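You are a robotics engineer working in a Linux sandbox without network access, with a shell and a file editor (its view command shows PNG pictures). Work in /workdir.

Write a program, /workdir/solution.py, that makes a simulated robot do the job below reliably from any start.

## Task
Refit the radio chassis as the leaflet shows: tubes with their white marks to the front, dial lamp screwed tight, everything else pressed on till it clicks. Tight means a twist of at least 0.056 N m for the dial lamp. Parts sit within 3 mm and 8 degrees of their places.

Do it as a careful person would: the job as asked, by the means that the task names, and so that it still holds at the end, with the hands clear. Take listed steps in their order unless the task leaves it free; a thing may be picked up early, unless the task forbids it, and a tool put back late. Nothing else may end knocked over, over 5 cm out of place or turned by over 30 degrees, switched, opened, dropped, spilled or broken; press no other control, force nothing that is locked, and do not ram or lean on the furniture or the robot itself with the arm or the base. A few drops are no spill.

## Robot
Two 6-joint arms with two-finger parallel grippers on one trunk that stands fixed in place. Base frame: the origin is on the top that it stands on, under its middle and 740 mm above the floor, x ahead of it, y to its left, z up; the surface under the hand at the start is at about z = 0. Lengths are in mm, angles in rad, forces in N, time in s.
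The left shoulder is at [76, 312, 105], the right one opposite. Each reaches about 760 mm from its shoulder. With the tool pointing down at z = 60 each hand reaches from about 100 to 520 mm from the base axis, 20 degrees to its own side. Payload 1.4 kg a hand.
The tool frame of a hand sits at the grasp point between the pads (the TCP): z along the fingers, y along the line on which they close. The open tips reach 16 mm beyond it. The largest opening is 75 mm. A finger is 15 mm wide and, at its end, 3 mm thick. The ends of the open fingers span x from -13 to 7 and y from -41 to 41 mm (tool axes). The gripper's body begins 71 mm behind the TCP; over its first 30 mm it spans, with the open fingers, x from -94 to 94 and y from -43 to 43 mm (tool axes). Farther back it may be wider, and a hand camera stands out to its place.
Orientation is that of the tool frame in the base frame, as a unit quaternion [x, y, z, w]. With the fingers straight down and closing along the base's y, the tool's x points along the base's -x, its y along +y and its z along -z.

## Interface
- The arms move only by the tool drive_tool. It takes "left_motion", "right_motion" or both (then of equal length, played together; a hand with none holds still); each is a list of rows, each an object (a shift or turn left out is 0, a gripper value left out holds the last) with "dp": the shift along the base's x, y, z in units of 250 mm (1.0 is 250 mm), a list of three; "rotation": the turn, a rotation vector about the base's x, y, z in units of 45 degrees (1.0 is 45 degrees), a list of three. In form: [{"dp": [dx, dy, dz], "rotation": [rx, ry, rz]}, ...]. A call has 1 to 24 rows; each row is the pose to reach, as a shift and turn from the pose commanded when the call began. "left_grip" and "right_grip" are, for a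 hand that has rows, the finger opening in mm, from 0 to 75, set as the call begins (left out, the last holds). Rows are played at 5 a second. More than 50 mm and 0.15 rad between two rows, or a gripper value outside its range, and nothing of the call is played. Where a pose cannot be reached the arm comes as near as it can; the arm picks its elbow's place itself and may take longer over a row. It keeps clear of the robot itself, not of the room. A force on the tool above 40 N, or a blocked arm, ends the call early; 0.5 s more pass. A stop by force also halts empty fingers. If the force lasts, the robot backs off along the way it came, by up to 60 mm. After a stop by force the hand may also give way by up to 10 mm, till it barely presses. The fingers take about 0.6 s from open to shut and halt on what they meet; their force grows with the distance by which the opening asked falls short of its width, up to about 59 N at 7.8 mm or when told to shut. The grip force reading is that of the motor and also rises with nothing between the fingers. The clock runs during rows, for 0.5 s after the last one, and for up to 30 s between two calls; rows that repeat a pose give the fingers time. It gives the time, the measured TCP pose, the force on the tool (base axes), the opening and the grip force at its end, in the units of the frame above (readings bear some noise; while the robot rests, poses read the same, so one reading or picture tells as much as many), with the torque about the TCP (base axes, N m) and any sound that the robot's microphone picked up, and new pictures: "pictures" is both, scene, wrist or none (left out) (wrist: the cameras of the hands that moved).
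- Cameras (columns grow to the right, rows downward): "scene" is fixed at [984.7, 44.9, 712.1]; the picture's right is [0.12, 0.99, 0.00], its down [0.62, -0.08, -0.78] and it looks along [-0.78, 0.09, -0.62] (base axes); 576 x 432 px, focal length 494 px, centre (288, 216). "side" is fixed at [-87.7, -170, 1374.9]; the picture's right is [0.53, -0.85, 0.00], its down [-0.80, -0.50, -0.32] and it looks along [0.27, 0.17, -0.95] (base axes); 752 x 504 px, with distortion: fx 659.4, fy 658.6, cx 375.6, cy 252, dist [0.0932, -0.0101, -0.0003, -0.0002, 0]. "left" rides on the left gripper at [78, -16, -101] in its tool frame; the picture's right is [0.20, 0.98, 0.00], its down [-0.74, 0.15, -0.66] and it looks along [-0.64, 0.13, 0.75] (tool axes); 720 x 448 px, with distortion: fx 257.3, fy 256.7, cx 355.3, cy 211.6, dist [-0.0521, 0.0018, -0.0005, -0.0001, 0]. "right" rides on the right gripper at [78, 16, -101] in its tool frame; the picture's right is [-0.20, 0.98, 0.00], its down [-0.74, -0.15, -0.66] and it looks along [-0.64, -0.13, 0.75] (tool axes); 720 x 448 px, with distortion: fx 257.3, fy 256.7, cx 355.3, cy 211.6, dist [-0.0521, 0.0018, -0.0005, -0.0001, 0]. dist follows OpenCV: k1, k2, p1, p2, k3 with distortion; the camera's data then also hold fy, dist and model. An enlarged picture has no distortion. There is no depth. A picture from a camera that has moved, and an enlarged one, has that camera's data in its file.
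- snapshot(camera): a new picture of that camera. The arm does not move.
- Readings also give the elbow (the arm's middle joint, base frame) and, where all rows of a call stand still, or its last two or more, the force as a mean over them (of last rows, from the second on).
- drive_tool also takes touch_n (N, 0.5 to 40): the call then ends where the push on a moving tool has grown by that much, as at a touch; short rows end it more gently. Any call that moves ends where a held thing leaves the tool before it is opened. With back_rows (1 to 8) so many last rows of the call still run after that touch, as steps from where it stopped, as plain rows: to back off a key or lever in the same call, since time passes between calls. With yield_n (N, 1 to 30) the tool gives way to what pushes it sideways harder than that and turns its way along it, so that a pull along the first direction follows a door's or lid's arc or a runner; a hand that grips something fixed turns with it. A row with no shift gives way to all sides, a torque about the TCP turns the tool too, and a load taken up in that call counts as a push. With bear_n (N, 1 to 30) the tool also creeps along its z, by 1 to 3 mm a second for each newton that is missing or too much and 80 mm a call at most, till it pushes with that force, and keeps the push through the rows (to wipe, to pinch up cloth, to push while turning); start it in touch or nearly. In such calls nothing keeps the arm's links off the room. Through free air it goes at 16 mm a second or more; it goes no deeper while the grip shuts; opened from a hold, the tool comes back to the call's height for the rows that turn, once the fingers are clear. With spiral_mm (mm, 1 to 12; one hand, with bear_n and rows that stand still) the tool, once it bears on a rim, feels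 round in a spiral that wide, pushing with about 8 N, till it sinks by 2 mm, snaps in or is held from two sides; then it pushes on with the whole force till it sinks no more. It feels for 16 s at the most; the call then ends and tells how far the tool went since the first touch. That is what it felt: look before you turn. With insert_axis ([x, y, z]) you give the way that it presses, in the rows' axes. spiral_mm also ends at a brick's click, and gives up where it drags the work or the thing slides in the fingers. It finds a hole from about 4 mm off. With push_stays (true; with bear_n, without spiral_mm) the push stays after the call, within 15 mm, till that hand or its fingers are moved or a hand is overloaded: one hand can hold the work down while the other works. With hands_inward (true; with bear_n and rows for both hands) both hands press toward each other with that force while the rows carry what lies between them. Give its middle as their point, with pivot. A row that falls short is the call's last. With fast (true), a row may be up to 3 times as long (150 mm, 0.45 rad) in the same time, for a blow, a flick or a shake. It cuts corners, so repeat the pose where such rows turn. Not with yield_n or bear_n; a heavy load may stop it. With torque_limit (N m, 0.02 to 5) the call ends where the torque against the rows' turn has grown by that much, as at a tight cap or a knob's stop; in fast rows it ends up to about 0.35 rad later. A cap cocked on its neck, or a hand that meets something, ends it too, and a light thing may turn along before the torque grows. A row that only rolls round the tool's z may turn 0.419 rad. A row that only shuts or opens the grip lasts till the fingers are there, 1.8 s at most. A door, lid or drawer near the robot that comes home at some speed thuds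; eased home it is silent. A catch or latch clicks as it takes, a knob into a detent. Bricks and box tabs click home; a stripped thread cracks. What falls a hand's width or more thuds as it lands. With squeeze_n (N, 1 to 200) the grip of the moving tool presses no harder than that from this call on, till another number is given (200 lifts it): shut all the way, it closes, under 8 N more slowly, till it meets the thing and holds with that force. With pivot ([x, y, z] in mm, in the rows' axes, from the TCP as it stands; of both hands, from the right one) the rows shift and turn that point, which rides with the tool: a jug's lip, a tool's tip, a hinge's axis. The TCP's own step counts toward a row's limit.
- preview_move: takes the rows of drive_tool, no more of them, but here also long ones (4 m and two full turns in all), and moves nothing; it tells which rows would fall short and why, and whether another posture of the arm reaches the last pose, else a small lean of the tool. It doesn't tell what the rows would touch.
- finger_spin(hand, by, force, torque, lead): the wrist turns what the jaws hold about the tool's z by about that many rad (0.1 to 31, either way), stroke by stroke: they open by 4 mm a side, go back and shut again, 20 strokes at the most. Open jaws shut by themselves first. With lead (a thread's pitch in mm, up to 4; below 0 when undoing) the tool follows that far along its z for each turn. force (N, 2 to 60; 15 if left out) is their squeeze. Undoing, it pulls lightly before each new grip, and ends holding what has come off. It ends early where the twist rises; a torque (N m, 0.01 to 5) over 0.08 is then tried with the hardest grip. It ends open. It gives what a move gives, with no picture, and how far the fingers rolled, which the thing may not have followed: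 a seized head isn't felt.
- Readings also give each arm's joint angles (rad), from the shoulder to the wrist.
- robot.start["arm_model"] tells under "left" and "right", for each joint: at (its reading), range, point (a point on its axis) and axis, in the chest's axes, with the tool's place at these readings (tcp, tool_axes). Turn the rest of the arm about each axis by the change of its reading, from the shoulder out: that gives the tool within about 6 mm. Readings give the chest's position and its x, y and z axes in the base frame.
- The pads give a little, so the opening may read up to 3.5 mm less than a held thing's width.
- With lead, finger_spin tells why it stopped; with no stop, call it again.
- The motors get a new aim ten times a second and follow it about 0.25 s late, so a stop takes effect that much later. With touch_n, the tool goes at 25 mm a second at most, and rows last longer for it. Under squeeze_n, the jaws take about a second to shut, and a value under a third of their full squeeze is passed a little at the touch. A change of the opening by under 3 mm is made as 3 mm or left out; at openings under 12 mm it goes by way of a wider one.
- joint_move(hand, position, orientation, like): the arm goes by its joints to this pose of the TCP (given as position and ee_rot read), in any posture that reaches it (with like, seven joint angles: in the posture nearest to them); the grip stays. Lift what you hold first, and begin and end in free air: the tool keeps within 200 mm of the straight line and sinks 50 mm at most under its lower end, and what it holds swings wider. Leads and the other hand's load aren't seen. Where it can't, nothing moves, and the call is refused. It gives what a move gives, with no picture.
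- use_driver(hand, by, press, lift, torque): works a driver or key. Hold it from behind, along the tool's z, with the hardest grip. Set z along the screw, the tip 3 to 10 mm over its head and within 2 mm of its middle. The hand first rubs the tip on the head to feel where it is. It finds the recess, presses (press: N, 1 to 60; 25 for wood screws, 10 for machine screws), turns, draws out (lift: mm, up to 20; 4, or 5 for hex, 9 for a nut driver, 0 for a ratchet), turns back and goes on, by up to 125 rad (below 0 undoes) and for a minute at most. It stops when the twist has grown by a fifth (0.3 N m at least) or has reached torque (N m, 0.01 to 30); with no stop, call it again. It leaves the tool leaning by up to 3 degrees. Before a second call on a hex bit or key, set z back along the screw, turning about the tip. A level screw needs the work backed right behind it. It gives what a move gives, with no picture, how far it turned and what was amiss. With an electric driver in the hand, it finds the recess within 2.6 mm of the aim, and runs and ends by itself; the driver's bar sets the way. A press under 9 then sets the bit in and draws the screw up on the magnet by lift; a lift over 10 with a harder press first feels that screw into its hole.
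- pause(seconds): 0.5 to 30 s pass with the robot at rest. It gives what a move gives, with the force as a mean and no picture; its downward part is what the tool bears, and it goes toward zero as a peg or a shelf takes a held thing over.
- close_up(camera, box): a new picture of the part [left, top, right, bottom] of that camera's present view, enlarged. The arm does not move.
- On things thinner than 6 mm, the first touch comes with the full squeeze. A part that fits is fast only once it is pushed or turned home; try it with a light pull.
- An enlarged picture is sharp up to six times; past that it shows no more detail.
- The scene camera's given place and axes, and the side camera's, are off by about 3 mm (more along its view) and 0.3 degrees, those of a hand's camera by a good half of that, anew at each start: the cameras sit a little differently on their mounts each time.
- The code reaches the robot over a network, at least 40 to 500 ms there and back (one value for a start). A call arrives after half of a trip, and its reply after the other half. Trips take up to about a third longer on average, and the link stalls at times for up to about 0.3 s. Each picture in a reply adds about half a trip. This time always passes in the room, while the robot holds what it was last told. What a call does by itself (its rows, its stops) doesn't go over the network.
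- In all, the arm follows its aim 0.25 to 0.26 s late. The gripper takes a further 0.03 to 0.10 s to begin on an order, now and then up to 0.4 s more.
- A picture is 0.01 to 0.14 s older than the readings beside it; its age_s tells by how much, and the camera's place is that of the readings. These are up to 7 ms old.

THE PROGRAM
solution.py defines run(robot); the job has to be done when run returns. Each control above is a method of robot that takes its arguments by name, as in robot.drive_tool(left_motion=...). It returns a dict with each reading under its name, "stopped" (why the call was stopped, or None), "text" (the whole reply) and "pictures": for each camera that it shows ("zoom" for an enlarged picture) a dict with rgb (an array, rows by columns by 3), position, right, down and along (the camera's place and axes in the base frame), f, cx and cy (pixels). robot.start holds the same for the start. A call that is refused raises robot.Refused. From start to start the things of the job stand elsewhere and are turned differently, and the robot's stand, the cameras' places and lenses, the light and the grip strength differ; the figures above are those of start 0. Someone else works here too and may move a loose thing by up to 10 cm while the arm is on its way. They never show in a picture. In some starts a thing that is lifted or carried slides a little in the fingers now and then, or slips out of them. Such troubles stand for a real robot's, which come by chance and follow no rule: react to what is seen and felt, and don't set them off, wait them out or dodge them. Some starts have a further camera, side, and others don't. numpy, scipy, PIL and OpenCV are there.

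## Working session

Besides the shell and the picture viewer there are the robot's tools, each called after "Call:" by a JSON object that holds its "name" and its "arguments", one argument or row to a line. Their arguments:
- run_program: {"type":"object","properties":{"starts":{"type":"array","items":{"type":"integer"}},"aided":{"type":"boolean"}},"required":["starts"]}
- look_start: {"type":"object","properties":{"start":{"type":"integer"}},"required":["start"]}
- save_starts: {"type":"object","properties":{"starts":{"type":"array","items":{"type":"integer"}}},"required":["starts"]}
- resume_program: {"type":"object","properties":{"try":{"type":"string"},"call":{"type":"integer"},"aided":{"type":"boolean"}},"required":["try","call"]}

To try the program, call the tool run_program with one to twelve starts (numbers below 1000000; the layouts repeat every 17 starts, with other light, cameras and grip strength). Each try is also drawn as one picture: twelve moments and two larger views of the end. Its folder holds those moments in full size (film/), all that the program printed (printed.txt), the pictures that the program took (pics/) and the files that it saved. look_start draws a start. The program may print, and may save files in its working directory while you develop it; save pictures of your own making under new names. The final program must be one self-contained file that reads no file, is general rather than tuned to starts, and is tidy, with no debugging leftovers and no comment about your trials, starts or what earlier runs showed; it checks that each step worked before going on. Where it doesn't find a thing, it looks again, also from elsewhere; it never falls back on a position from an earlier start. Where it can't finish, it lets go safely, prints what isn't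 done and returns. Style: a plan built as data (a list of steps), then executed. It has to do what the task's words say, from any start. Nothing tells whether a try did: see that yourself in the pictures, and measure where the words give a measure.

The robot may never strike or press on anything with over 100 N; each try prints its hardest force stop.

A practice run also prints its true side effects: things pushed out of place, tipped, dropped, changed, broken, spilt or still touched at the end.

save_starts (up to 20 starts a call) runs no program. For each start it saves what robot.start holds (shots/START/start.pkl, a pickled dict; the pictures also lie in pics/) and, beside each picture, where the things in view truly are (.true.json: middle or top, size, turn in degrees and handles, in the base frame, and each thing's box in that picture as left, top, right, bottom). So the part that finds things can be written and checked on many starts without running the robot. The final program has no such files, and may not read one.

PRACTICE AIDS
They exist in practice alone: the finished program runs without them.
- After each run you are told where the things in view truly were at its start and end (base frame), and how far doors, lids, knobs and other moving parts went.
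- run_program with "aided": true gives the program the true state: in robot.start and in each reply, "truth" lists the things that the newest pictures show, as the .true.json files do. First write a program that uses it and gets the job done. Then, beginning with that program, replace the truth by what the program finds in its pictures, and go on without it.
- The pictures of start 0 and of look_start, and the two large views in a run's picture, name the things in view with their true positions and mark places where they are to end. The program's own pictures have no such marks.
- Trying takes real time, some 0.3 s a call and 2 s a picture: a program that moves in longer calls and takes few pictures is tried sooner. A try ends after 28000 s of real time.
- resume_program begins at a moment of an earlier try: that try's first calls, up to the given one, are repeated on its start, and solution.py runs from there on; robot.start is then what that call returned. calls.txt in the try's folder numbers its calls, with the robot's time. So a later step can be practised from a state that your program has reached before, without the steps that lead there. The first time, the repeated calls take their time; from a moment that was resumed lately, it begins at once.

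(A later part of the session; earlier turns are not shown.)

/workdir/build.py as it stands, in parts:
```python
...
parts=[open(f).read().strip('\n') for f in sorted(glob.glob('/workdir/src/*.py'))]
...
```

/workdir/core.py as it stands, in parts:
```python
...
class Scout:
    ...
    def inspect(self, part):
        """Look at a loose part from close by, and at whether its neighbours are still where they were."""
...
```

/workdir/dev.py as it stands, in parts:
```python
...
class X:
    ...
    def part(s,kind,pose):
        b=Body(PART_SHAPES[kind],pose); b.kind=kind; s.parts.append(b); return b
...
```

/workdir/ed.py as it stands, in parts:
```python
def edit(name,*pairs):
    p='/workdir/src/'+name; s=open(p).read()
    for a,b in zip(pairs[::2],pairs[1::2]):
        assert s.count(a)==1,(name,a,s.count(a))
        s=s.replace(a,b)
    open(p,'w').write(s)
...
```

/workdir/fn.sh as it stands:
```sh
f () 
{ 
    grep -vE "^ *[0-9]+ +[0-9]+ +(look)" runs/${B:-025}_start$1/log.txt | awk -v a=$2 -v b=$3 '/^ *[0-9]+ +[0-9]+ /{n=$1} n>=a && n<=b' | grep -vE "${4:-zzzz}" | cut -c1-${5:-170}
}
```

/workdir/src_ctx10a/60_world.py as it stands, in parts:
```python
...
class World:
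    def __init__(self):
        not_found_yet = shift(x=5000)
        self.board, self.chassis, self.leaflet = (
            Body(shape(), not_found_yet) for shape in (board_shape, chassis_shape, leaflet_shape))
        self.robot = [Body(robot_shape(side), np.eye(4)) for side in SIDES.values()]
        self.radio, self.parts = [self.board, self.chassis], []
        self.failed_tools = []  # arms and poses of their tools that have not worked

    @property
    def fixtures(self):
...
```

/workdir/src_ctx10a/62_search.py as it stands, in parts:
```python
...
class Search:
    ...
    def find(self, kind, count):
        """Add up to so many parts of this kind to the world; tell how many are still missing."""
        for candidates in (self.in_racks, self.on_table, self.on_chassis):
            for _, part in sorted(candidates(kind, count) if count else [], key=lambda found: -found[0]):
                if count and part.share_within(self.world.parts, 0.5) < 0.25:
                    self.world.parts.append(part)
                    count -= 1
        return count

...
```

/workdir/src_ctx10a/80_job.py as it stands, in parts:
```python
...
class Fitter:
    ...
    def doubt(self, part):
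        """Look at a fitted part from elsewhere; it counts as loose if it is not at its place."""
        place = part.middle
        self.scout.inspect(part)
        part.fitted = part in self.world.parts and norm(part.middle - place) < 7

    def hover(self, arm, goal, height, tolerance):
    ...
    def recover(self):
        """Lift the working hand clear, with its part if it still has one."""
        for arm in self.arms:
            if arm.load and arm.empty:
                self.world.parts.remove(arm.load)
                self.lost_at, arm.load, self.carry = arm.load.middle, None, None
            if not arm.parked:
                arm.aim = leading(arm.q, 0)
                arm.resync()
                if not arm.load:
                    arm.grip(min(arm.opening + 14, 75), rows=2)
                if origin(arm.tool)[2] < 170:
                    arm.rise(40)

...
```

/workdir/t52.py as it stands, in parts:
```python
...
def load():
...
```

```bash
cd /workdir; cat src/50_motion.py src/70_sight.py
```

```text
# ---------------------------------------------------------------- moving an arm

FAST, BRISK, SLOW = 1.0, 0.4, 0.12  # shares of the longest row
ROW_SHIFT, ROW_TURN = 40.0, 0.115
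MOST_LAG = 118.0  # an arm that is held back farther from its aim counts as blocked

# By how much each joint must aim ahead, backwards and forwards, to move against its friction.
LEAD = np.array([(-0.38, -1.1, -1.17, -0.75, -0.62, -0.5), (0.38, 0.92, 0.68, 0.78, 0.62, 0.5)]) * DEG


class Setback(Exception):
    """A move did not go as planned; the step starts again from what is seen."""


class Link:
    """The robot, its latest readings and what it has heard."""

    def __init__(self, robot):
        self.robot, self.readings, self.sounds = robot, robot.start, ""

    @property
    def clicked(self):
        """Whether something has snapped in and not come out again."""
        return self.sounds.rfind("snap") > self.sounds.rfind("pop")

    def call(self, control, **arguments):
        try:
            reply = getattr(self.robot, control)(**arguments)
        except self.robot.Refused as refusal:
            raise Setback(f"{control} was refused: {refusal}") from refusal
        self.readings = {**self.readings, **reply}
        self.sounds += str(reply.get("heard", ""))
        return reply


def deflection(q, point, force):
    """How far beyond q the soft joints must aim to press with this force at a point of the tool's frame."""
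    return jacobian(q, point) @ np.asarray(force, float) / (1000 * STIFFNESS)


def lag(q, aim):
    return norm(origin(link_frames(aim)[6]) - origin(link_frames(q)[6]))


def leading(q, way):
    """The aim at which the joints come to q when they move this way."""
    return q + LEAD.mean(0) + way * (LEAD[1] - LEAD[0]) / 2


def backed_off(tool, distance):
    """The tool moved as steeply upward as it can without sweeping its fingers sideways."""
    across = tool[..., :3, 1]
    return frame(origin(tool) + distance * unit((0, 0, 1) - across * across[..., 2:]), tool[..., :3, :3])


class Arm:
    def __init__(self, link, side):
        self.link, self.side = link, side
        self.aim, self.rest = self.q, np.array([0.95 * SIDES[side], -0.45, 0.1, -0.25, 0, 0])
        camera = camera_pose(link.readings["pictures"][side])
        self.model = ArmModel(side, inverse(FEET[side] @ link_frames(self.q)[6]) @ camera)
        self.trim = np.eye(4)  # what the last picture showed to be left of the model's error
        self.palm = palm_points(side)
        self.robot = Body(robot_shape(SIDES[side]), np.eye(4))
        self.load, self.grasp = None, None  # the held part, and the tool's pose in its frame
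        self.first_grasp = None  # that pose as it was when the part was taken or last slid

    def read(self, name):
        return np.array(self.link.readings[f"{self.side}_{name}"], float)

    @property
    def q(self):
        q = self.read("joint angles")[[0, 1, 3, 4, 5, 6]] - np.array([0, 0, 1, 1, 1, 0]) * np.pi / 2
        return q * (-1, 1, 1, 1, -1, -1) if self.side == "left" else q

    @property
    def opening(self):
        return float(self.read("grip_width"))

    @property
    def empty(self):
        return self.opening < 3.5

    @property
    def parked(self):
        return np.abs(self.q - self.rest).max() < 0.1

    @property
    def strain(self):
        return STIFFNESS * (self.q - self.aim)

    @property
    def tool(self):
        return self.trim @ self.model.tool(self.q, self.strain)

    @property
    def tip(self):
        """The lower end of the held part, in the tool's frame."""
        return origin(inverse(self.grasp))

    def solve(self, tool):
        return self.model.joints(inverse(self.trim) @ tool)

    def joints(self, tool):
        return self.model.joints(inverse(self.trim) @ tool, self.strain)[0]

    def clearance(self, q, bodies, opening, grasp=None, enough=17):
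        """How far the hand, the forearm and the load stay from the bodies, beyond what each needs."""
        tools, links = self.trim @ self.model.tool(q), link_frames(q)
        pieces = [(apply(tools, finger_points(opening)), 0), (apply(tools, self.palm), 5)]
        if grasp is not None:
            pieces.append((apply(tools @ inverse(grasp), self.load.shape.skin(12)), 0))
        spine = np.concatenate([apply(links[2], FOREARM), apply(links[3], WRIST)], -2)
        pieces.append((apply(self.model.base(self.model.terms), spine), 42))
        gaps = [distance_to([*bodies, self.robot], points, need + enough).min(-1) - need for points, need in pieces]
        return np.min([*gaps, self_clearance(self.side, q)], 0)

    def commanded(self, q):
        return self.model.foot @ link_frames(q)[6]

    def play(self, aims, grip=None, **options):
        """Send joint aims as rows of the tool's pose."""
        aims = np.clip(aims, JOINT_LOW + 0.012, JOINT_HIGH - 0.012)
        while len(aims):
            batch, aims = np.split(self.split(np.vstack([self.aim, aims])), [24])
            steps = difference(self.commanded(self.aim), self.commanded(batch))
            arguments = {f"{self.side}_motion": [
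                {"dp": (step[:3] / 250).tolist(), "rotation": (step[3:] / (45 * DEG)).tolist()} for step in steps]}
            if grip is not None:
                arguments[f"{self.side}_grip"] = float(grip)
            reply = self.link.call("drive_tool", **arguments, **options)
            self.aim = batch[-1]
            if self.load:
                self.load.pose = self.tool @ inverse(self.grasp)
            if reply["stopped"] or "out of reach" in reply["text"]:
                self.aim = leading(self.q, 0)
                self.resync()
                if reply["stopped"] or lag(self.q, batch[-1]) > 20:
                    raise Setback(reply["stopped"] or "a pose was out of reach")

    def split(self, aims):
        """The aims after the first, with more put in wherever a row would be too long."""
        tools = self.commanded(aims)
        steps = difference(tools[:-1], tools[1:])
        counts = np.ceil(np.maximum(norm(steps[:, :3]) / 47, norm(steps[:, 3:]) / 0.14) + 1e-6).astype(int)
        return np.vstack([np.linspace(a, b, n + 1)[1:] for a, b, n in zip(aims, aims[1:], counts)])

    def paced(self, path, pace):
        """Points of a dense joint path, one for each row, starting and ending gently."""
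        tools = self.commanded(path)
        steps = difference(tools[:-1], tools[1:])
        cost = np.maximum(norm(steps[:, :3]) / ROW_SHIFT, norm(steps[:, 3:]) / ROW_TURN) / pace
        done = np.r_[0, np.cumsum(cost + 1e-9)]
        rows = np.arange(np.ceil(done[-1] + 0.5 + (pace > SLOW)))
        ramp = np.minimum(np.minimum((rows + 1) / 2, (len(rows) - rows) / 3), 1)
        marks = np.cumsum(ramp) / ramp.sum() * done[-1]
        return stack(*[np.interp(marks, done, column) for column in path.T])

    def follow(self, legs, pace, **options):
        """Move along dense joint paths, aiming ahead of them by what friction takes."""
        rows = np.vstack([self.paced(leg, pace) for leg in legs])
        way = np.clip(np.diff(np.vstack([legs[0][:1], rows]), axis=0) / (0.03 * DEG), -1, 1)
        aims = leading(rows, way)
        self.play(np.vstack([aims, aims[-1]]), **options)

    def line(self, *tools, pace=BRISK):
        shares = np.linspace(0, 1, 20)
        self.follow([self.joints(blend(a, b, shares)) for a, b in zip((self.tool, *tools), tools)], pace)

    def rise(self, height):
        self.line(shift(z=height) @ self.tool if self.load else backed_off(self.tool, height))

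    def resync(self):
        """Set the commanded pose to the aim outright; rows only shift it, so what they fell short by stays in it."""
        pose = self.commanded(self.aim)
        with suppress(Setback):
            self.link.call("joint_move", hand=self.side, position=origin(pose).tolist(),
                           orientation=Rotation.from_matrix(pose[:3, :3]).as_quat().tolist(),
                           like=self.read("joint angles").tolist())

    def grip(self, opening, rows=1, **options):
        self.play(np.array([self.aim] * rows), grip=opening, **options)

    def align(self, point, target, tolerance, tries=6):
        """Bring a point of the tool's frame over the target with the joints that have the least friction."""
        for attempt in range(tries + 1):
            miss = (target - apply(self.tool, point))[:2]
            if norm(miss) < tolerance or attempt == tries:
                return norm(miss)
            levers = jacobian(self.q, point)[:, :2] * np.array([1, 0, 0, 1, 1, 0])[:, None]
            change = np.linalg.lstsq(levers.T, miss, rcond=None)[0]
            change *= np.abs(change) * norm(levers) > 0.2
            self.play(np.array([leading(self.q + change, np.sign(change))] * 2))

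    def sink(self, point, height):
        """Lower a point of the tool's frame to this height with the shoulder alone."""
        way = np.array([0, 1, 0, 0, 0, 0])
        change = way * (height - apply(self.tool, point)[2]) / jacobian(self.q, point)[1, 2]
        self.ease(leading(self.q + change, way))

    def press(self, tool, force):
        """Aim for this pose and bear down on the held part's lower end with this force."""
        q = self.joints(tool)
        beyond = deflection(q, self.tip, (0, 0, -force))
        self.ease(leading(q + beyond * min(1, MOST_LAG / lag(self.q, q + beyond)), 0))

    def relax(self):
        self.ease(leading(self.q, 0))

    def ease(self, aim):
        self.play(np.vstack([np.linspace(self.aim, aim, 4)[1:], aim, aim]))
# ---------------------------------------------------------------- looking

WIDE = (6, 4, 2.5, 1.5, 1, 0.8)
CLOSE = (3, 2, 1.5, 1, 0.8)
POOR_FIT = 0.35


class Eyes:
    """Takes pictures and keeps the arms and the world in step with them."""

    def __init__(self, link, world):
        self.link, self.world = link, world

    def picture(self, camera):
        picture = self.link.call("snapshot", camera=camera)["pictures"][camera]
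        return View(picture, camera_pose(picture))

    def look(self, arm):
        """A view from the hand's camera, placed by the edges of the board and the chassis."""
        view, model = self.picture(arm.side), arm.model
        tool = model.tool(arm.q, arm.strain)
        view.pose, view.posture = tool @ model.camera_mount(), (arm, arm.q, arm.strain)
        view.hide([apply(tool, hull) for hull in hand_hulls(arm.opening)], 3)
        doubt = model.uncertainty(arm.q, arm.strain)
        if np.diag(doubt)[3:].max() > 0.012 ** 2:
            turns = stack(*grid(spread(-0.135, 0.135, 0.01), spread(-0.135, 0.135, 0.01), spread(-0.075, 0.075, 0.03)))
            moves = motion(np.c_[0 * turns, rotate(view.pose, turns)], origin(view.pose))
            scores = sum(edge_scores(view, mark.shape, moves @ mark.pose, 1.5, 3)[0] for mark in self.world.radio)
            self.place(view, inverse(moves[scores.argmax()]) @ view.pose, certainty(10, 10, 10, 0.06, 0.06, 0.06))
        else:
            self.place(view, view.pose, np.linalg.inv(9 * doubt))
        arm.trim = view.pose @ inverse(model.tool(arm.q, arm.strain) @ model.camera_mount())
        if arm.load:
            arm.load.pose = arm.tool @ inverse(arm.grasp)
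        return view

    def place(self, view, guess, prior):
        """Find the view's pose from a guess, and let its arm learn from it."""
        (arm, q, strain), world = view.posture, self.world
        others = [*world.parts, world.leaflet, arm.robot]
        fit = register([view.moved(guess)], world.radio, others, origin(guess), prior, WIDE)
        if fit.quality > 0.45 and fit.count > 40:
            view.pose = inverse(fit.move) @ guess
            arm.model.learn(q, strain, view.pose, fit.information)
            arm.robot.pose = shift(*arm.model.terms[18:20])
        return fit

    def recalibrate(self, views):
        """Correct the board's pose beside the chassis, and then the views and what the arms have learnt."""
        (board, chassis), loose = self.world.radio, certainty(8, 8, 8, 0.03, 0.03, 0.03)
        information, pull, about = certainty(10, 10, 0.01, 1e-5, 1e-5, 0.03), np.zeros(6), origin(board.pose)
        for view in views:
            view.posture[0].model.fixes.clear()
            fits = [register([view], [body], self.world.radio, about, loose, WIDE) for body in (chassis, board)]
            if min(fit.quality for fit in fits) > 0.45:
                weight = np.linalg.inv(sum(np.linalg.inv(fit.information + loose) for fit in fits))
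                information += weight
                pull += weight @ difference(*[fit.move @ board.pose for fit in fits])
        board.pose = flattened(motion(np.linalg.solve(information, pull), about) @ board.pose)
        for view in views:
            self.place(view, view.pose, loose)

    def refit(self, part, views, prior, about=None):
        """Correct a part's pose if the views show it there; tell whether they do."""
        about = part.middle if about is None else about
        fit = register(views, [part], self.world.bodies(part), about, prior, CLOSE)
        if fit.quality > POOR_FIT:
            part.pose = fit.move @ part.pose
        return fit.quality > POOR_FIT or fit.count < 12

    def check(self, part, view):
        """Correct where a resting part is; its height and its distance are better known than one view could tell."""
        sight = np.r_[unit(origin(view.pose) - part.middle), 0, 0, 0]
        prior = certainty(2.5, 2.5, 0.1, 0.004, 0.004, 0.03 * np.sin(lean(part.pose)) + 0.001)
        if not self.refit(part, [view], prior + np.outer(sight, sight) / 0.25 ** 2):
            part.inspected = False
            raise Setback(f"the {part.spec.name} is not where it was")

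    @staticmethod
    def slip_prior(tool):
        """A part slides downward in the fingers, or turns about the line on which they close."""
        return certainty(0.4, 0.4, 1.2, 1, 1, 1) + certainty(9, 0.7, 9, 0.004, 0.012, 0.004, axes=tool)

    def check_load(self, arm):
        """Look at the held part and correct the grasp."""
        view, part = self.look(arm), arm.load
        if arm.empty:
            raise Setback(f"the {part.spec.name} has left the fingers")
        part.views = [view] + [old.moved(view.pose) for old in part.views[:1]]
        part.pose = arm.tool @ inverse(arm.first_grasp)
        self.refit(part, part.views, self.slip_prior(arm.tool), origin(arm.tool))
        arm.grasp = inverse(part.pose) @ arm.tool

    def better_grasp(self, arm, rival=None):
        """A grasp, this one or any, that the last view of the held part shows much better than the known one."""
        part, view, tool = arm.load, arm.load.views[0], arm.tool
        if rival is None:
            x, z, pitch = grid(spread(-21, 21, 2), spread(-21, 21, 2), spread(-1.6, 1.6, 0.07))
            poses = tool @ shift(x, 0, z) @ turn("y", pitch) @ inverse(arm.grasp)
            totals, counts = edge_scores(view, part.shape, poses, 2, 2)
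            sideways = norm(rotate(tool, stack(x, 0, z))[:, :2])
            rival = inverse(poses[(totals / (counts + 10) - 0.003 * sideways - 0.03 * np.abs(pitch)).argmax()]) @ tool
        poses = tool @ inverse(np.array([arm.grasp, rival]))
        fits = [register([view], [Body(part.shape, pose)], self.world.bodies(part), origin(tool),
                         self.slip_prior(tool) / 4, CLOSE) for pose in poses]
        known, other = (fit.quality * fit.count / (fit.count + 10) for fit in fits)
        return inverse(fits[1].move @ poses[1]) @ tool if other > max(known + 0.1, POOR_FIT) else None
```

```bash
cd /workdir; for r in runs/0{14,15,16,17,18,19,20,21,22}_*; do [ -f $r/log.txt ] || continue; grep -n -B9 -A6 "held thing left the tool; the" $r/log.txt | grep -vE "look |\[drive|Setback" | cut -c1-170 | sed "s|^|${r:5} |"; done | head -150
```

```text
021_start47 371- 393  877 TAKE real 1644 cpu 62
021_start47 373- 397  891       fit cover q0.73 n73 [-0.6 -0.4  0. ] [ 0.   0.  -0.7] T[-1.  1.  1.] z27 tilt 89 yaw 88.0
021_start47 375- 399  894       fit cover q0.67 n72 [-0.1 -0.2  0. ] [ 0.  -0.  -0.9] T[-1.  1.  1.] z27 tilt 89 yaw 88.0
021_start47 376- 400  896     grip 0 -> 34.3
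021_start47 378- 401  896       fit cover q0.66 n53 [-0.1 -0.5  0. ] [-0.   0.  -0.3] T[0. 2. 1.] z27 tilt 90 yaw 90.0
021_start47 379- 402  899 DELIVER real 1677 cpu 62
021_start47 382- 404  906 RECOVER real 1688 cpu 62
021_start47 383- 406  909     grip 14 -> 13.9
021_start47 384- 407  911   MISSING cover 1
021_start47 386- 409  916   found cover@[ 400. -296.   40.] lean 0 T[-1.  1. -0.] z40 tilt 0 yaw 2.0
021_start47 387- 409  916   plan cover@[ 267. -201.   27.] lean 90  right h42 pitch  -90 -> rest [ 299. -212.   27.] lean 90 cost 9.9  q [ 32.  -1.  38. -34.  -0. -82.] | [ 19.   4. 
022_start51 151- 181  415     stroke 0.083 T[-0.  0. -1.] z75 tilt 0 yaw 173.0
022_start51 152- 182  418     grip 0 -> 15.8
022_start51 153- 186  431     grip 37 -> 36.6
022_start51 155- 189  438       fit lamp q0.59 n38 [-0.1  0.1 -0. ] [ 0.  0. -0.] T[ 0.  0. -1.] z75 tilt 0 yaw 168.0
022_start51 157- 191  440       fit lamp q0.68 n38 [ 0.2 -0.1 -0. ] [ 0.  0. -0.] T[-0.  0. -1.] z75 tilt 0 yaw 168.0
022_start51 158- 191  440     stroke 0.137 T[-0.  0. -1.] z75 tilt 0 yaw 168.0
022_start51 159- 192  444     grip 0 -> 15.5
022_start51 162- 195  453 RECOVER real 853 cpu 51
022_start51 163- 197  455     grip 14 -> 13.9
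022_start51 165- 202  464       fit lamp q0.74 n37 [ 0.1 -0.2 -0. ] [0. 0. 0.] T[-0.  0. -1.] z75 tilt 0 yaw 168.0
022_start51 167- 204  467       fit lamp q0.74 n38 [-0.   0.3 -0. ] [ 0.  0. -0.] T[-0.  0. -1.] z75 tilt 0 yaw 168.0
022_start62 175- 207  463     stroke 0.077 T[-0.  0. -1.] z75 tilt 0 yaw -86.0
022_start62 176- 208  467     grip 0 -> 15.6
022_start62 177- 212  480     grip 37 -> 36.6
022_start62 179- 215  487       fit lamp q0.74 n38 [-0.1  0.2 -0. ] [ 0. -0.  0.] T[-0.  0. -1.] z75 tilt 0 yaw -89.0
022_start62 181- 217  489       fit lamp q0.65 n38 [ 0.  -0.2 -0. ] [ 0.  0. -0.] T[-0.  0. -1.] z75 tilt 0 yaw -89.0
022_start62 182- 217  489     stroke 0.130 T[-0.  0. -1.] z75 tilt 0 yaw -89.0
022_start62 183- 218  493     grip 0 -> 15.6
022_start62 186- 221  500 RECOVER real 934 cpu 57
022_start62 187- 223  502     grip 14 -> 14.1
022_start62 189- 227  508       fit lamp q0.81 n37 [-0.3 -0.3  0. ] [ 0.  0. -0.] T[-0.  1. -1.] z75 tilt 0 yaw -89.0
022_start62 191- 229  511       fit lamp q0.74 n38 [ 0.1 -0.  -0. ] [ 0.  0. -0.] T[-0.  1. -1.] z75 tilt 0 yaw -89.0
022_start62 --
022_start62 251- 319  754     grip 37 -> 36.6
022_start62 253- 322  762       fit lamp q0.72 n38 [ 0.1 -0.1 -0. ] [ 0.  0. -0.] T[ 1.  1. -1.] z75 tilt 0 yaw -89.0
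022_start62 255- 324  764       fit lamp q0.70 n38 [-0.  0. -0.] [ 0.  0. -0.] T[ 1.  0. -1.] z75 tilt 0 yaw -89.0
022_start62 257- 326  765       fit lamp q0.72 n38 [-0.1  0.  -0. ] [ 0. -0. -0.] T[ 1.  0. -1.] z75 tilt 0 yaw -89.0
022_start62 258- 327  767     stroke 0.127 T[ 1.  0. -1.] z75 tilt 0 yaw -89.0
022_start62 259- 328  770     grip 0 -> 15.6
022_start62 262- 331  779 RECOVER real 1467 cpu 59
022_start62 263- 333  781     grip 14 -> 14.1
022_start62 265- 337  788       fit lamp q0.84 n37 [-0.2  0.1  0. ] [-0.  0.  0.] T[ 1.  0. -1.] z75 tilt 0 yaw -89.0
022_start62 267- 339  791       fit lamp q0.77 n37 [-0.1 -0.  -0. ] [ 0. -0. -0.] T[ 1.  0. -1.] z75 tilt 0 yaw -89.0
022_start65 425- 473  884       fit cover q0.61 n76 [ 0.9 -0.2  0.1] [ 0.1  0.  -0.6] T[-4.  0.  0.] z27 tilt 90 yaw 112.0
022_start65 427- 475  886       fit cover q0.45 n54 [0.6 2.7 0.1] [ 0.1  0.  -0.7] T[-4. -2.  0.] z27 tilt 90 yaw 112.0
022_start65 429- 477  887       fit cover q0.44 n53 [-0.8  1.8  0.1] [ 0.   0.  -0.2] T[-3. -4.  0.] z27 tilt 90 yaw 112.0
022_start65 430- 478  889     grip 0 -> 34.3
022_start65 432- 479  889       fit cover q0.66 n32 [ 1.2 -0.6  0. ] [ 0.1  0.  -0.3] T[-3. -3.  0.] z27 tilt 90 yaw 111.0
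022_start65 435- 481  892 RECOVER real 1753 cpu 79
022_start65 436- 483  894     grip 14 -> 13.9
022_start65 437- 484  896   MISSING cover 1
022_start65 439- 486  900   found cover@[ 368. -131.   27.] lean 82 T[-2. -2.  0.] z27 tilt 90 yaw 122.0
022_start65 440- 486  900   plan cover@[ 368. -131.   27.] lean 82  right h42 pitch  -90 -> rest [ 382. -131.   27.] lean 90 cost 9.8  q [ 20.  22.  12. -32.  -7.  77.] | [ 28.  22. 
022_start79 376- 412  780 TAKE real 1479 cpu 79
022_start79 378- 415  788       fit cover q0.72 n88 [ 0.4 -0.2  0. ] [ 0.1 -0.   0. ] T[-1. -1. -0.] z18 tilt 90 yaw 66.0
022_start79 380- 417  791       fit cover q0.62 n78 [ 0.5 -1.2  0. ] [ 0.1 -0.  -0.3] T[-1.  0. -0.] z18 tilt 90 yaw 66.0
022_start79 381- 418  792     grip 0 -> 34.3
022_start79 383- 419  792       fit cover q0.64 n47 [-1.  -1.8  0. ] [ 0.1 -0.1 -0.1] T[ 0.  2. -0.] z18 tilt 90 yaw 66.0
022_start79 384- 420  795 DELIVER real 1497 cpu 80
022_start79 386: 423  804    [joint_move] stopped (right hand): the held thing left the tool; the commanded pose is now the measured one
022_start79 388- 423  804 RECOVER real 1511 cpu 80
022_start79 389- 425  806     grip 14 -> 14.0
022_start79 390- 426  808   MISSING cover 1
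022_start79 392- 429  817   found cover@[ 156. -161.   31.] lean 0 T[ 1. -2. -0.] z31 tilt 0 yaw 3.0
022_start79 393- 429  817   plan cover@[ 417. -267.   30.] lean 90  right h42 pitch  -90 -> rest [ 382. -231.   27.] lean 90 cost 9.6  q [  6.  33.  -7. -24.  -1.  -8.] | [ 12.  20. 
```

```bash
cd /workdir; for r in runs/0{17,18,19,20,21,22}_*; do [ -f $r/log.txt ] || continue; grep -n -B3 -E "SLID|has left the fingers|thud" $r/log.txt | grep -vE "look " | cut -c1-150 | sed "s|^|${r:5} |"; done | head -90; ls runs | cut -c1-3 | uniq -c
```

```text
021_start42 681- 737 1214       slid? [ 4.9  0.3 -5.8] [0.  2.8 0. ] T[-1.  0.  1.] z111 tilt 0 yaw 127.0
021_start42 683- 739 1216       fit knob q0.44 n84 [-0.6  0.5 -1.1] [0.3 0.5 0. ] T[-1.  0.  2.] z125 tilt 1 yaw 123.0
021_start42 684: 739 1216       SLID [ 4.1  0.2 -5.7] [ 0.1  1.5 -0. ] T[-1.  0.  2.] z125 tilt 1 yaw 123.0
022_start54 186- 228  512       slid? [0.6 0.1 7.8] [-0.2  0.2  0. ] T[-0. -0. -7.] z116 tilt 1 yaw 4.0
022_start54 188- 230  514       fit black q0.38 n110 [-0.1  0.1 -0.9] [ 0.  0. -0.] T[-0. -0. -7.] z128 tilt 1 yaw 0.0
022_start54 189: 230  514       SLID [ 0.4 -0.1  7.7] [-0.2 -0.   0. ] T[-0. -0. -7.] z128 tilt 1 yaw 0.0
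022_start55 560- 620 1321       slid? [ 4.1 -1.6 -2.7] [ 0.4  1.  -0.1] T[-5.  3.  1.] z111 tilt 0 yaw -85.0
022_start55 562- 622 1324       fit shield q0.57 n174 [ 0.9 -0.7  0.5] [-0.5 -0.9 -0. ] T[-4.  3.  2.] z125 tilt 1 yaw -90.0
022_start55 563: 622 1324       SLID [ 4.5 -1.9 -3.3] [ 0.4  0.9 -0.1] T[-4.  3.  2.] z125 tilt 1 yaw -90.0
022_start63 575- 633 1163       slid? [-0.8  0.  21.4] [  0.  -12.6  -0.1] T[ -2.  -0. -12.] z59 tilt 78 yaw 253.0
022_start63 577- 635 1165       fit shield q0.34 n164 [0. 0. 0.] [0. 0. 0.] T[ -1.   0. -12.] z72 tilt 78 yaw 248.0
022_start63 578: 635 1165       SLID [-0.9 -0.1 21.5] [  0.  -12.7  -0.2] T[ -1.   0. -12.] z72 tilt 78 yaw 248.0
022_start65 588- 647 1174       slid? [-0.8  0.7 -2.3] [ 0.1 -4.4 -0.1] T[-7.  2.  2.] z111 tilt 7 yaw -70.0
022_start65 590- 649 1176       fit shield q0.45 n116 [-0.   0.4  0.4] [ 0.1 -0.1 -0. ] T[-7.  1.  2.] z125 tilt 7 yaw -73.0
022_start65 591: 649 1176       SLID [-0.9  0.3 -1.8] [ 0.4 -4.8 -0.5] T[-7.  1.  2.] z125 tilt 7 yaw -73.0
      1 002
      1 004
      1 005
      1 006
      2 007
      1 008
      1 009
      1 010
      2 011
     12 012
      4 013
      2 014
      4 015
      4 016
      6 017
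     12 018
      2 019
      7 020
     12 021
     11 022
      1 023
      1 024
      8 025
```

```bash
cd /workdir; . ./fn.sh; for s in 18 19 23 26 31 37 38 46; do echo "== $s"; grep -E "DROP|RESULT|Setback in|found|MISSING|UNEXP|thud|crack" runs/025_start$s/log.txt | awk '/DROP/{p=1} p' | cut -c1-140 | head -30; done
```

```text
== 18
  48  116 DROP 60 black@[296. 301. 137.] lean 0
Setback in 'black 60': dropped.
  53  124   MISSING black 1 0s
  55  127   found black@[296. 300.  81.] lean 1 T[ 2.  1. -0.] z81 tilt 0 yaw 0.0 2s
  89  183 RESULT black/60:True
 162  357 DROP 1 cover@[431.  83. 145.] lean 1
Setback in 'cover 1': dropped.
 167  365   MISSING cover 1 0s
 169  370   found cover@[432.  84.  81.] lean 1 T[-0. -1. -0.] z81 tilt 0 yaw -46.0 3s
 207  436 RESULT cover/1:True
 227  481 DROP 50 knob@[292. 239. 126.] lean 1
Setback in 'knob 50': dropped.
 232  488   MISSING knob 1 0s
 234  492   found knob@[291. 239.  59.] lean 0 T[1. 1. 0.] z59 tilt 0 yaw 117.0 1s
 260  540 RESULT knob/50:True
== 19
  48  110 DROP 70 small@[298.  48. 160.] lean 1
Setback in 'small 70': dropped.
  52  115   MISSING small 1 0s
  54  119   found small@[352.  16.  92.] lean 0 T[ -37. -154.  -67.] z25 tilt 93 yaw -72.0 2s
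  58  127   found small@[715. -91.  15.] lean 74 T[-400.  -46.   10.] z25 tilt 93 yaw -72.0 1s
  89  172 RESULT small/70:True
  94  190   found small@[ 329. -173.   25.] lean 89 T[-14.  35.  -0.] z25 tilt 93 yaw -72.0 1s
 136  254   found small@[ 380. -109.   23.] lean 93 T[-1. -1.  2.] z25 tilt 93 yaw -54.0 1s
 148  281 DROP 60 shield@[434. -36. 210.] lean 12
Setback in 'shield 60': dropped.
 152  287   MISSING shield 1 0s
 155  296   found shield@[495. -45.  20.] lean 92 T[ 2.  1. -0.] z20 tilt 90 yaw -5.0 1s
 182  343   found cover@[ 714. -289.   21.] lean 92 T[10. -2. -3.] z18 tilt 90 yaw 79.0 0s
 182  343   found shield@[ 374. -211.   29.] lean 90 T[ 0. -0. -0.] z29 tilt 90 yaw -67.0 1s
 224  402 RESULT shield/60:True
 242  436 DROP 1 knob@[297. 137. 110.] lean 1
Setback in 'knob 1': dropped.
 247  443   MISSING knob 1 0s
 249  447   found knob@[289. 149.  59.] lean 5 T[2. 3. 3.] z62 tilt 94 yaw 112.0 1s
 253  454   found knob@[ 238. -199.   28.] lean 37 T[ 0. -8. -9.] z19 tilt 0 yaw 267.0 0s
Setback in 'knob 1': the fingers did not close on the knob.
Setback in 'knob 1': the knob is not where it was.
 295  536   MISSING knob 1 1s
 297  542   MISSING knob 1 2s
 300  552   MISSING knob 1 2s
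 302  557   MISSING knob 1 3s
 304  565   MISSING knob 1 3s
 306  572   MISSING knob 1 3s
 308  578   MISSING knob 1 3s
 312  593   MISSING knob 1 3s
== 23
  42  106 DROP 80 large@[391.  82. 182.] lean 1
Setback in 'large 80': dropped.
  46  112   MISSING large 1 0s
  48  117   MISSING large 1 3s
  50  123   found large@[450. -67.  71.] lean 96 T[ 70. 129. -22.] z49 tilt 144 yaw -28.0 5s
  54  136   found large@[318. 259.  71.] lean 90 T[ 201. -197.  -22.] z49 tilt 144 yaw -28.0 4s
  60  159   found large@[354. 354.  60.] lean 36 T[ 165. -292.  -11.] z49 tilt 144 yaw -28.0 1s
  66  179   found large@[707. 318.  24.] lean 76 T[-187. -256.   25.] z49 tilt 144 yaw -28.0 1s
  71  192   MISSING large 1 0s
  73  198   MISSING large 1 1s
  73  198   MISSING large 1 1s
  75  204   MISSING large 1 2s
  77  209   MISSING large 1 4s
  81  226   MISSING large 1 6s
  83  235   MISSING large 1 9s
  85  248   MISSING large 1 12s
  87  264   MISSING large 1 11s
  90  284   MISSING large 1 10s
  90  284   MISSING large 1 10s
  93  314   MISSING large 1 12s
  93  314   MISSING large 1 0s
  97  338   MISSING large 1 2s
  99  344   MISSING large 1 3s
 101  351   MISSING large 1 5s
 104  364   MISSING large 1 5s
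 107  378   MISSING large 1 7s
 111  399   MISSING large 1 9s
 115  424   MISSING large 1 13s
 118  448   MISSING large 1 13s
 121  472   MISSING large 1 13s
== 26
  43  122 DROP 50 lamp@[290. 192. 132.] lean 0
Setback in 'lamp 50': dropped.
  48  131   MISSING lamp 1 0s
  50  135   found lamp@[289. 192.  69.] lean 0 T[-1.  1.  1.] z70 tilt 0 yaw 226.0 1s
  83  202 RESULT lamp/50:True
Setback in 'cover 50': the coil cover is not where it was.
 131  312   found cover@[ 426. -255.   27.] lean 90 T[ 0.  1. -0.] z27 tilt 90 yaw 68.0 1s
 146  352 DROP 50 cover@[414.   0. 169.] lean 1
Setback in 'cover 50': dropped.
 150  360   MISSING cover 1 0s
 154  371   found cover@[ 604. -148.   17.] lean 90 T[1. 1. 1.] z18 tilt 90 yaw -34.0 0s
 217  488 RESULT cover/50:True
 233  525 DROP 1 black@[410.   8. 127.] lean 0
Setback in 'black 1': dropped.
 238  534   MISSING black 1 0s
 241  543   found black@[509.   5.  27.] lean 87 T[-9.  1.  6.] z33 tilt 155 yaw -8.0 0s
 274  603 RESULT black/1:True
== 31
  45  107 DROP 1 lamp@[344. 266. 115.] lean 1
Setback in 'lamp 1': dropped.
  50  114   MISSING lamp 1 0s
  52  118   found lamp@[525.  32.  10.] lean 85 T[-184.  239.   69.] z79 tilt 25 yaw 179.0 0s
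Setback in 'lamp 1': the dial lamp is not where it was.
  76  185   found lamp@[ 665. -125.    8.] lean 88 T[-325.  396.   71.] z79 tilt 25 yaw 179.0 0s
  82  203   MISSING shield 1 3s
  82  203   MISSING lamp 1 1s
  84  212   MISSING shield 1 5s
  84  212   MISSING lamp 1 1s
  86  221   MISSING shield 1 7s
  86  221   found lamp@[528. 131.   7.] lean 90 T[-188.  139.   72.] z79 tilt 25 yaw 179.0 0s
  88  234   found shield@[ 380. -254.   27.] lean 97 T[-1.  3. -0.] z27 tilt 80 yaw 50.0 4s
Setback in 'lamp 1': no hand can get at the dial lamp.
Setback in 'lamp 1': no hand can get at the dial lamp.
 104  276 RESULT lamp/1:False
 118  300 DROP 1 small@[413. 192. 143.] lean 1
Setback in 'small 1': dropped.
 123  308   MISSING small 1 0s
 125  313   found small@[426. 411.  53.] lean 0 T[-7. 74. -0.] z53 tilt 0 yaw 20.0 0s
 129  319   MISSING small 1 2s
 131  325   found small@[336. 322. 101.] lean 1 T[ 83. 163. -48.] z53 tilt 0 yaw 20.0 2s
 135  333   MISSING small 1 3s
 137  339   found small@[399. 170.  86.] lean 23 T[106. -14. -70.] z16 tilt 93 yaw 97.0 6s
Setback in 'small 1': the small glass tube is not where it was.
 185  425 RESULT small/1:True
 233  516 DROP 1 shield@[414. 190. 195.] lean 0
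Setback in 'shield 1': dropped.
 237  521   MISSING shield 1 0s
 239  524   found shield@[310. 318.  68.] lean 88 T[ 104. -126.   27.] z95 tilt 0 yaw -16.0 3s
== 37
  50  130 DROP 90 knob@[261. 107. 125.] lean 0
Setback in 'knob 90': dropped.
  55  137   MISSING knob 1 0s
  57  140   found knob@[224. 105.  25.] lean 9 T[ 3.  2. -6.] z19 tilt 180 yaw 250.0 0s
Setback in 'knob 90': the knob is not where it was.
  71  163   found shield@[ 389. -100.   29.] lean 89 T[-2.  0.  0.] z29 tilt 90 yaw 88.0 1s
  76  180   found cover@[ 428. -266.   25.] lean 90 T[-4.  1.  2.] z27 tilt 90 yaw 105.0 1s
 105  224 RESULT knob/90:True
 123  255 DROP 90 black@[368. -43. 141.] lean 0
Setback in 'black 90': dropped.
 128  262   MISSING black 1 0s
 131  271   found black@[367. -38.  81.] lean 6 T[-1. -3. -0.] z81 tilt 0 yaw 0.0 1s
 161  318 RESULT black/90:True
 195  390   MISSING black 1 2s
 197  397   MISSING black 1 2s
 199  404   MISSING black 1 3s
 199  404   MISSING black 1 3s
 202  418   MISSING black 1 4s
 204  425   MISSING black 1 5s
 206  433   MISSING black 1 6s
 206  433   MISSING black 1 6s
 210  456   found black@[   7. -102.   32.] lean 0 T[-15. -22. -17.] z15 tilt 95 yaw 235.0 1s
 222  485 DROP 90 shield@[475.  15. 218.] lean 11
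 223  486    [drive_tool] heard: thud
Setback in 'shield 90': dropped.
 226  490   MISSING shield 1 0s
 229  500   MISSING shield 1 3s
 231  505   found shield@[509. -36.  20.] lean 89 T[-0.  0. -0.] z20 tilt 90 yaw -65.0 1s
 328  665 RESULT shield/90:True
== 38
  83  239 DROP 40 cover@[322.  93. 162.] lean 1
Setback in 'cover 40': dropped.
  87  244   MISSING cover 1 0s
  89  248   found cover@[365. -23.  82.] lean 4 T[ -2. -73. -55.] z27 tilt 90 yaw 129.0 3s
  93  260   MISSING cover 1 4s
  95  268   MISSING cover 1 5s
  99  285   MISSING cover 1 6s
 101  294   MISSING cover 1 6s
 101  294   MISSING cover 1 6s
 104  315   MISSING cover 1 6s
 106  324   MISSING cover 1 6s
 109  338   MISSING cover 1 6s
 109  338   MISSING cover 1 6s
 112  358   MISSING cover 1 6s
 114  367   MISSING cover 1 6s
 116  376   MISSING cover 1 6s
Setback in 'cover 40': the coil cover did not go home.
Setback in 'cover 40': the coil cover did not go home.
Setback in 'cover 40': the coil cover did not go home.
 513  919 RESULT cover/40:False
 540  960 DROP 45 small@[362. 187. 160.] lean 0
Setback in 'small 45': dropped.
 544  965   MISSING small 1 0s
 546  970   found small@[359. 155.  93.] lean 0 T[  1. -14. -17.] z76 tilt 95 yaw 115.0 2s
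Setback in 'small 45': the small glass tube is not where it was.
Setback in 'small 45': the small glass tube did not go home.
Setback in 'small 45': the small glass tube did not go home.
 780 1269 RESULT small/45:False
    G.pending=mode; ok=core.succeeds(f,Step('%s %s'%(kind,mode),Fitter.fit,(kind,PLACES[kind][i]))); res.append('%s/%s:%s'%(kind,mode,ok)); 
== 46
  55  150 DROP 90 lamp@[366. 209. 132.] lean 1
Setback in 'lamp 90': dropped.
  60  157   MISSING lamp 1 0s
  62  161   found lamp@[482.  64.  19.] lean 25 T[-138.  155.   38.] z57 tilt 84 yaw 30.0 0s
  66  177   found lamp@[256. 235.  68.] lean 28 T[ 88. -16. -11.] z57 tilt 84 yaw 30.0 2s
  70  186   found lamp@[327. 588.  17.] lean 89 T[  17. -369.   40.] z57 tilt 84 yaw 30.0 1s
  75  200   found lamp@[545. 370.   8.] lean 83 T[-202. -150.   49.] z57 tilt 84 yaw 30.0 0s
  79  212   found lamp@[209. 378.  18.] lean 85 T[ 135. -158.   39.] z57 tilt 84 yaw 30.0 0s
  83  222   MISSING lamp 1 1s
  85  228   found lamp@[481. 309.  20.] lean 21 T[-137.  -89.   37.] z57 tilt 84 yaw 30.0 1s
  89  238   MISSING lamp 1 1s
  91  242   MISSING lamp 1 2s
  93  248   MISSING lamp 1 2s
  95  253   MISSING lamp 1 2s
  97  259   found lamp@[343. 219.  57.] lean 85 T[ 1. -0. -0.] z57 tilt 84 yaw 30.0 4s
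 146  339 RESULT lamp/90:True
 162  363 DROP 1 large@[363. 248. 165.] lean 1
Setback in 'large 1': dropped.
 166  368   MISSING large 1 0s
 168  373   found large@[349. 187. 110.] lean 20 T[111.   3. -89.] z21 tilt 84 yaw 252.0 2s
 172  381   MISSING large 1 7s
 174  392   found large@[378.  -9.  70.] lean 86 T[ 82. 199. -49.] z21 tilt 84 yaw 252.0 9s
Setback in 'large 1': the large glass tube is not where it was.
Setback in 'large 1': the large glass tube is not where it was.
Setback in 'large 1': the large glass tube is not where it was.
 210  481 RESULT large/1:False
 230  514 DROP 40 black@[277. 354. 140.] lean 0
Setback in 'black 40': dropped.
 235  521   MISSING black 1 0s
 237  526   MISSING black 1 1s
```

```bash
cd /workdir; cat > /tmp/e1.py <<'E'
from ed import *
edit('60_world.py','''        self.failed_tools = []  # arms and poses of their tools that have not worked
''','''        self.failed_tools = []  # arms and poses of their tools that have not worked
        self.dropped = set()  # the kinds of which a part has slipped out of the fingers or off its place
''')
edit('62_search.py','''        for candidates in (self.in_racks, self.on_table, self.on_chassis):
''','''        for candidates in [self.in_racks, self.on_table] + [self.on_chassis] * (kind in self.world.dropped):
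''')
edit('80_job.py','''        place = part.middle
        self.scout.inspect(part)
''','''        place = part.middle
        self.world.dropped.add(part.kind)
        self.scout.inspect(part)
''','''                self.world.parts.remove(arm.load)
''','''                self.world.parts.remove(arm.load)
                self.world.dropped.add(arm.load.kind)
''')
E
PYTHONPATH=. python3 /tmp/e1.py; python3 build.py; cp devsol.py solution.py; cat solution.py; python3 -c "import core"; python3 -c "
for s in [119,120,121,122,123,124,125,126,127,128,129,130,131,132,133,135]: print(s,s%17,end=' | ')"; df -h /workdir | tail -1; du -sh runs
```

```text
import sys,os; os.environ['OMP_NUM_THREADS']=os.environ['OPENBLAS_NUM_THREADS']='1'; sys.path.insert(0,'/workdir')
from dev4 import *
run=logged()
119 0 | 120 1 | 121 2 | 122 3 | 123 4 | 124 5 | 125 6 | 126 7 | 127 8 | 128 9 | 129 10 | 130 11 | 131 12 | 132 13 | 133 14 | 135 16 | /dev/vda        252G   12G   71G  14% /
8.9G	runs
```

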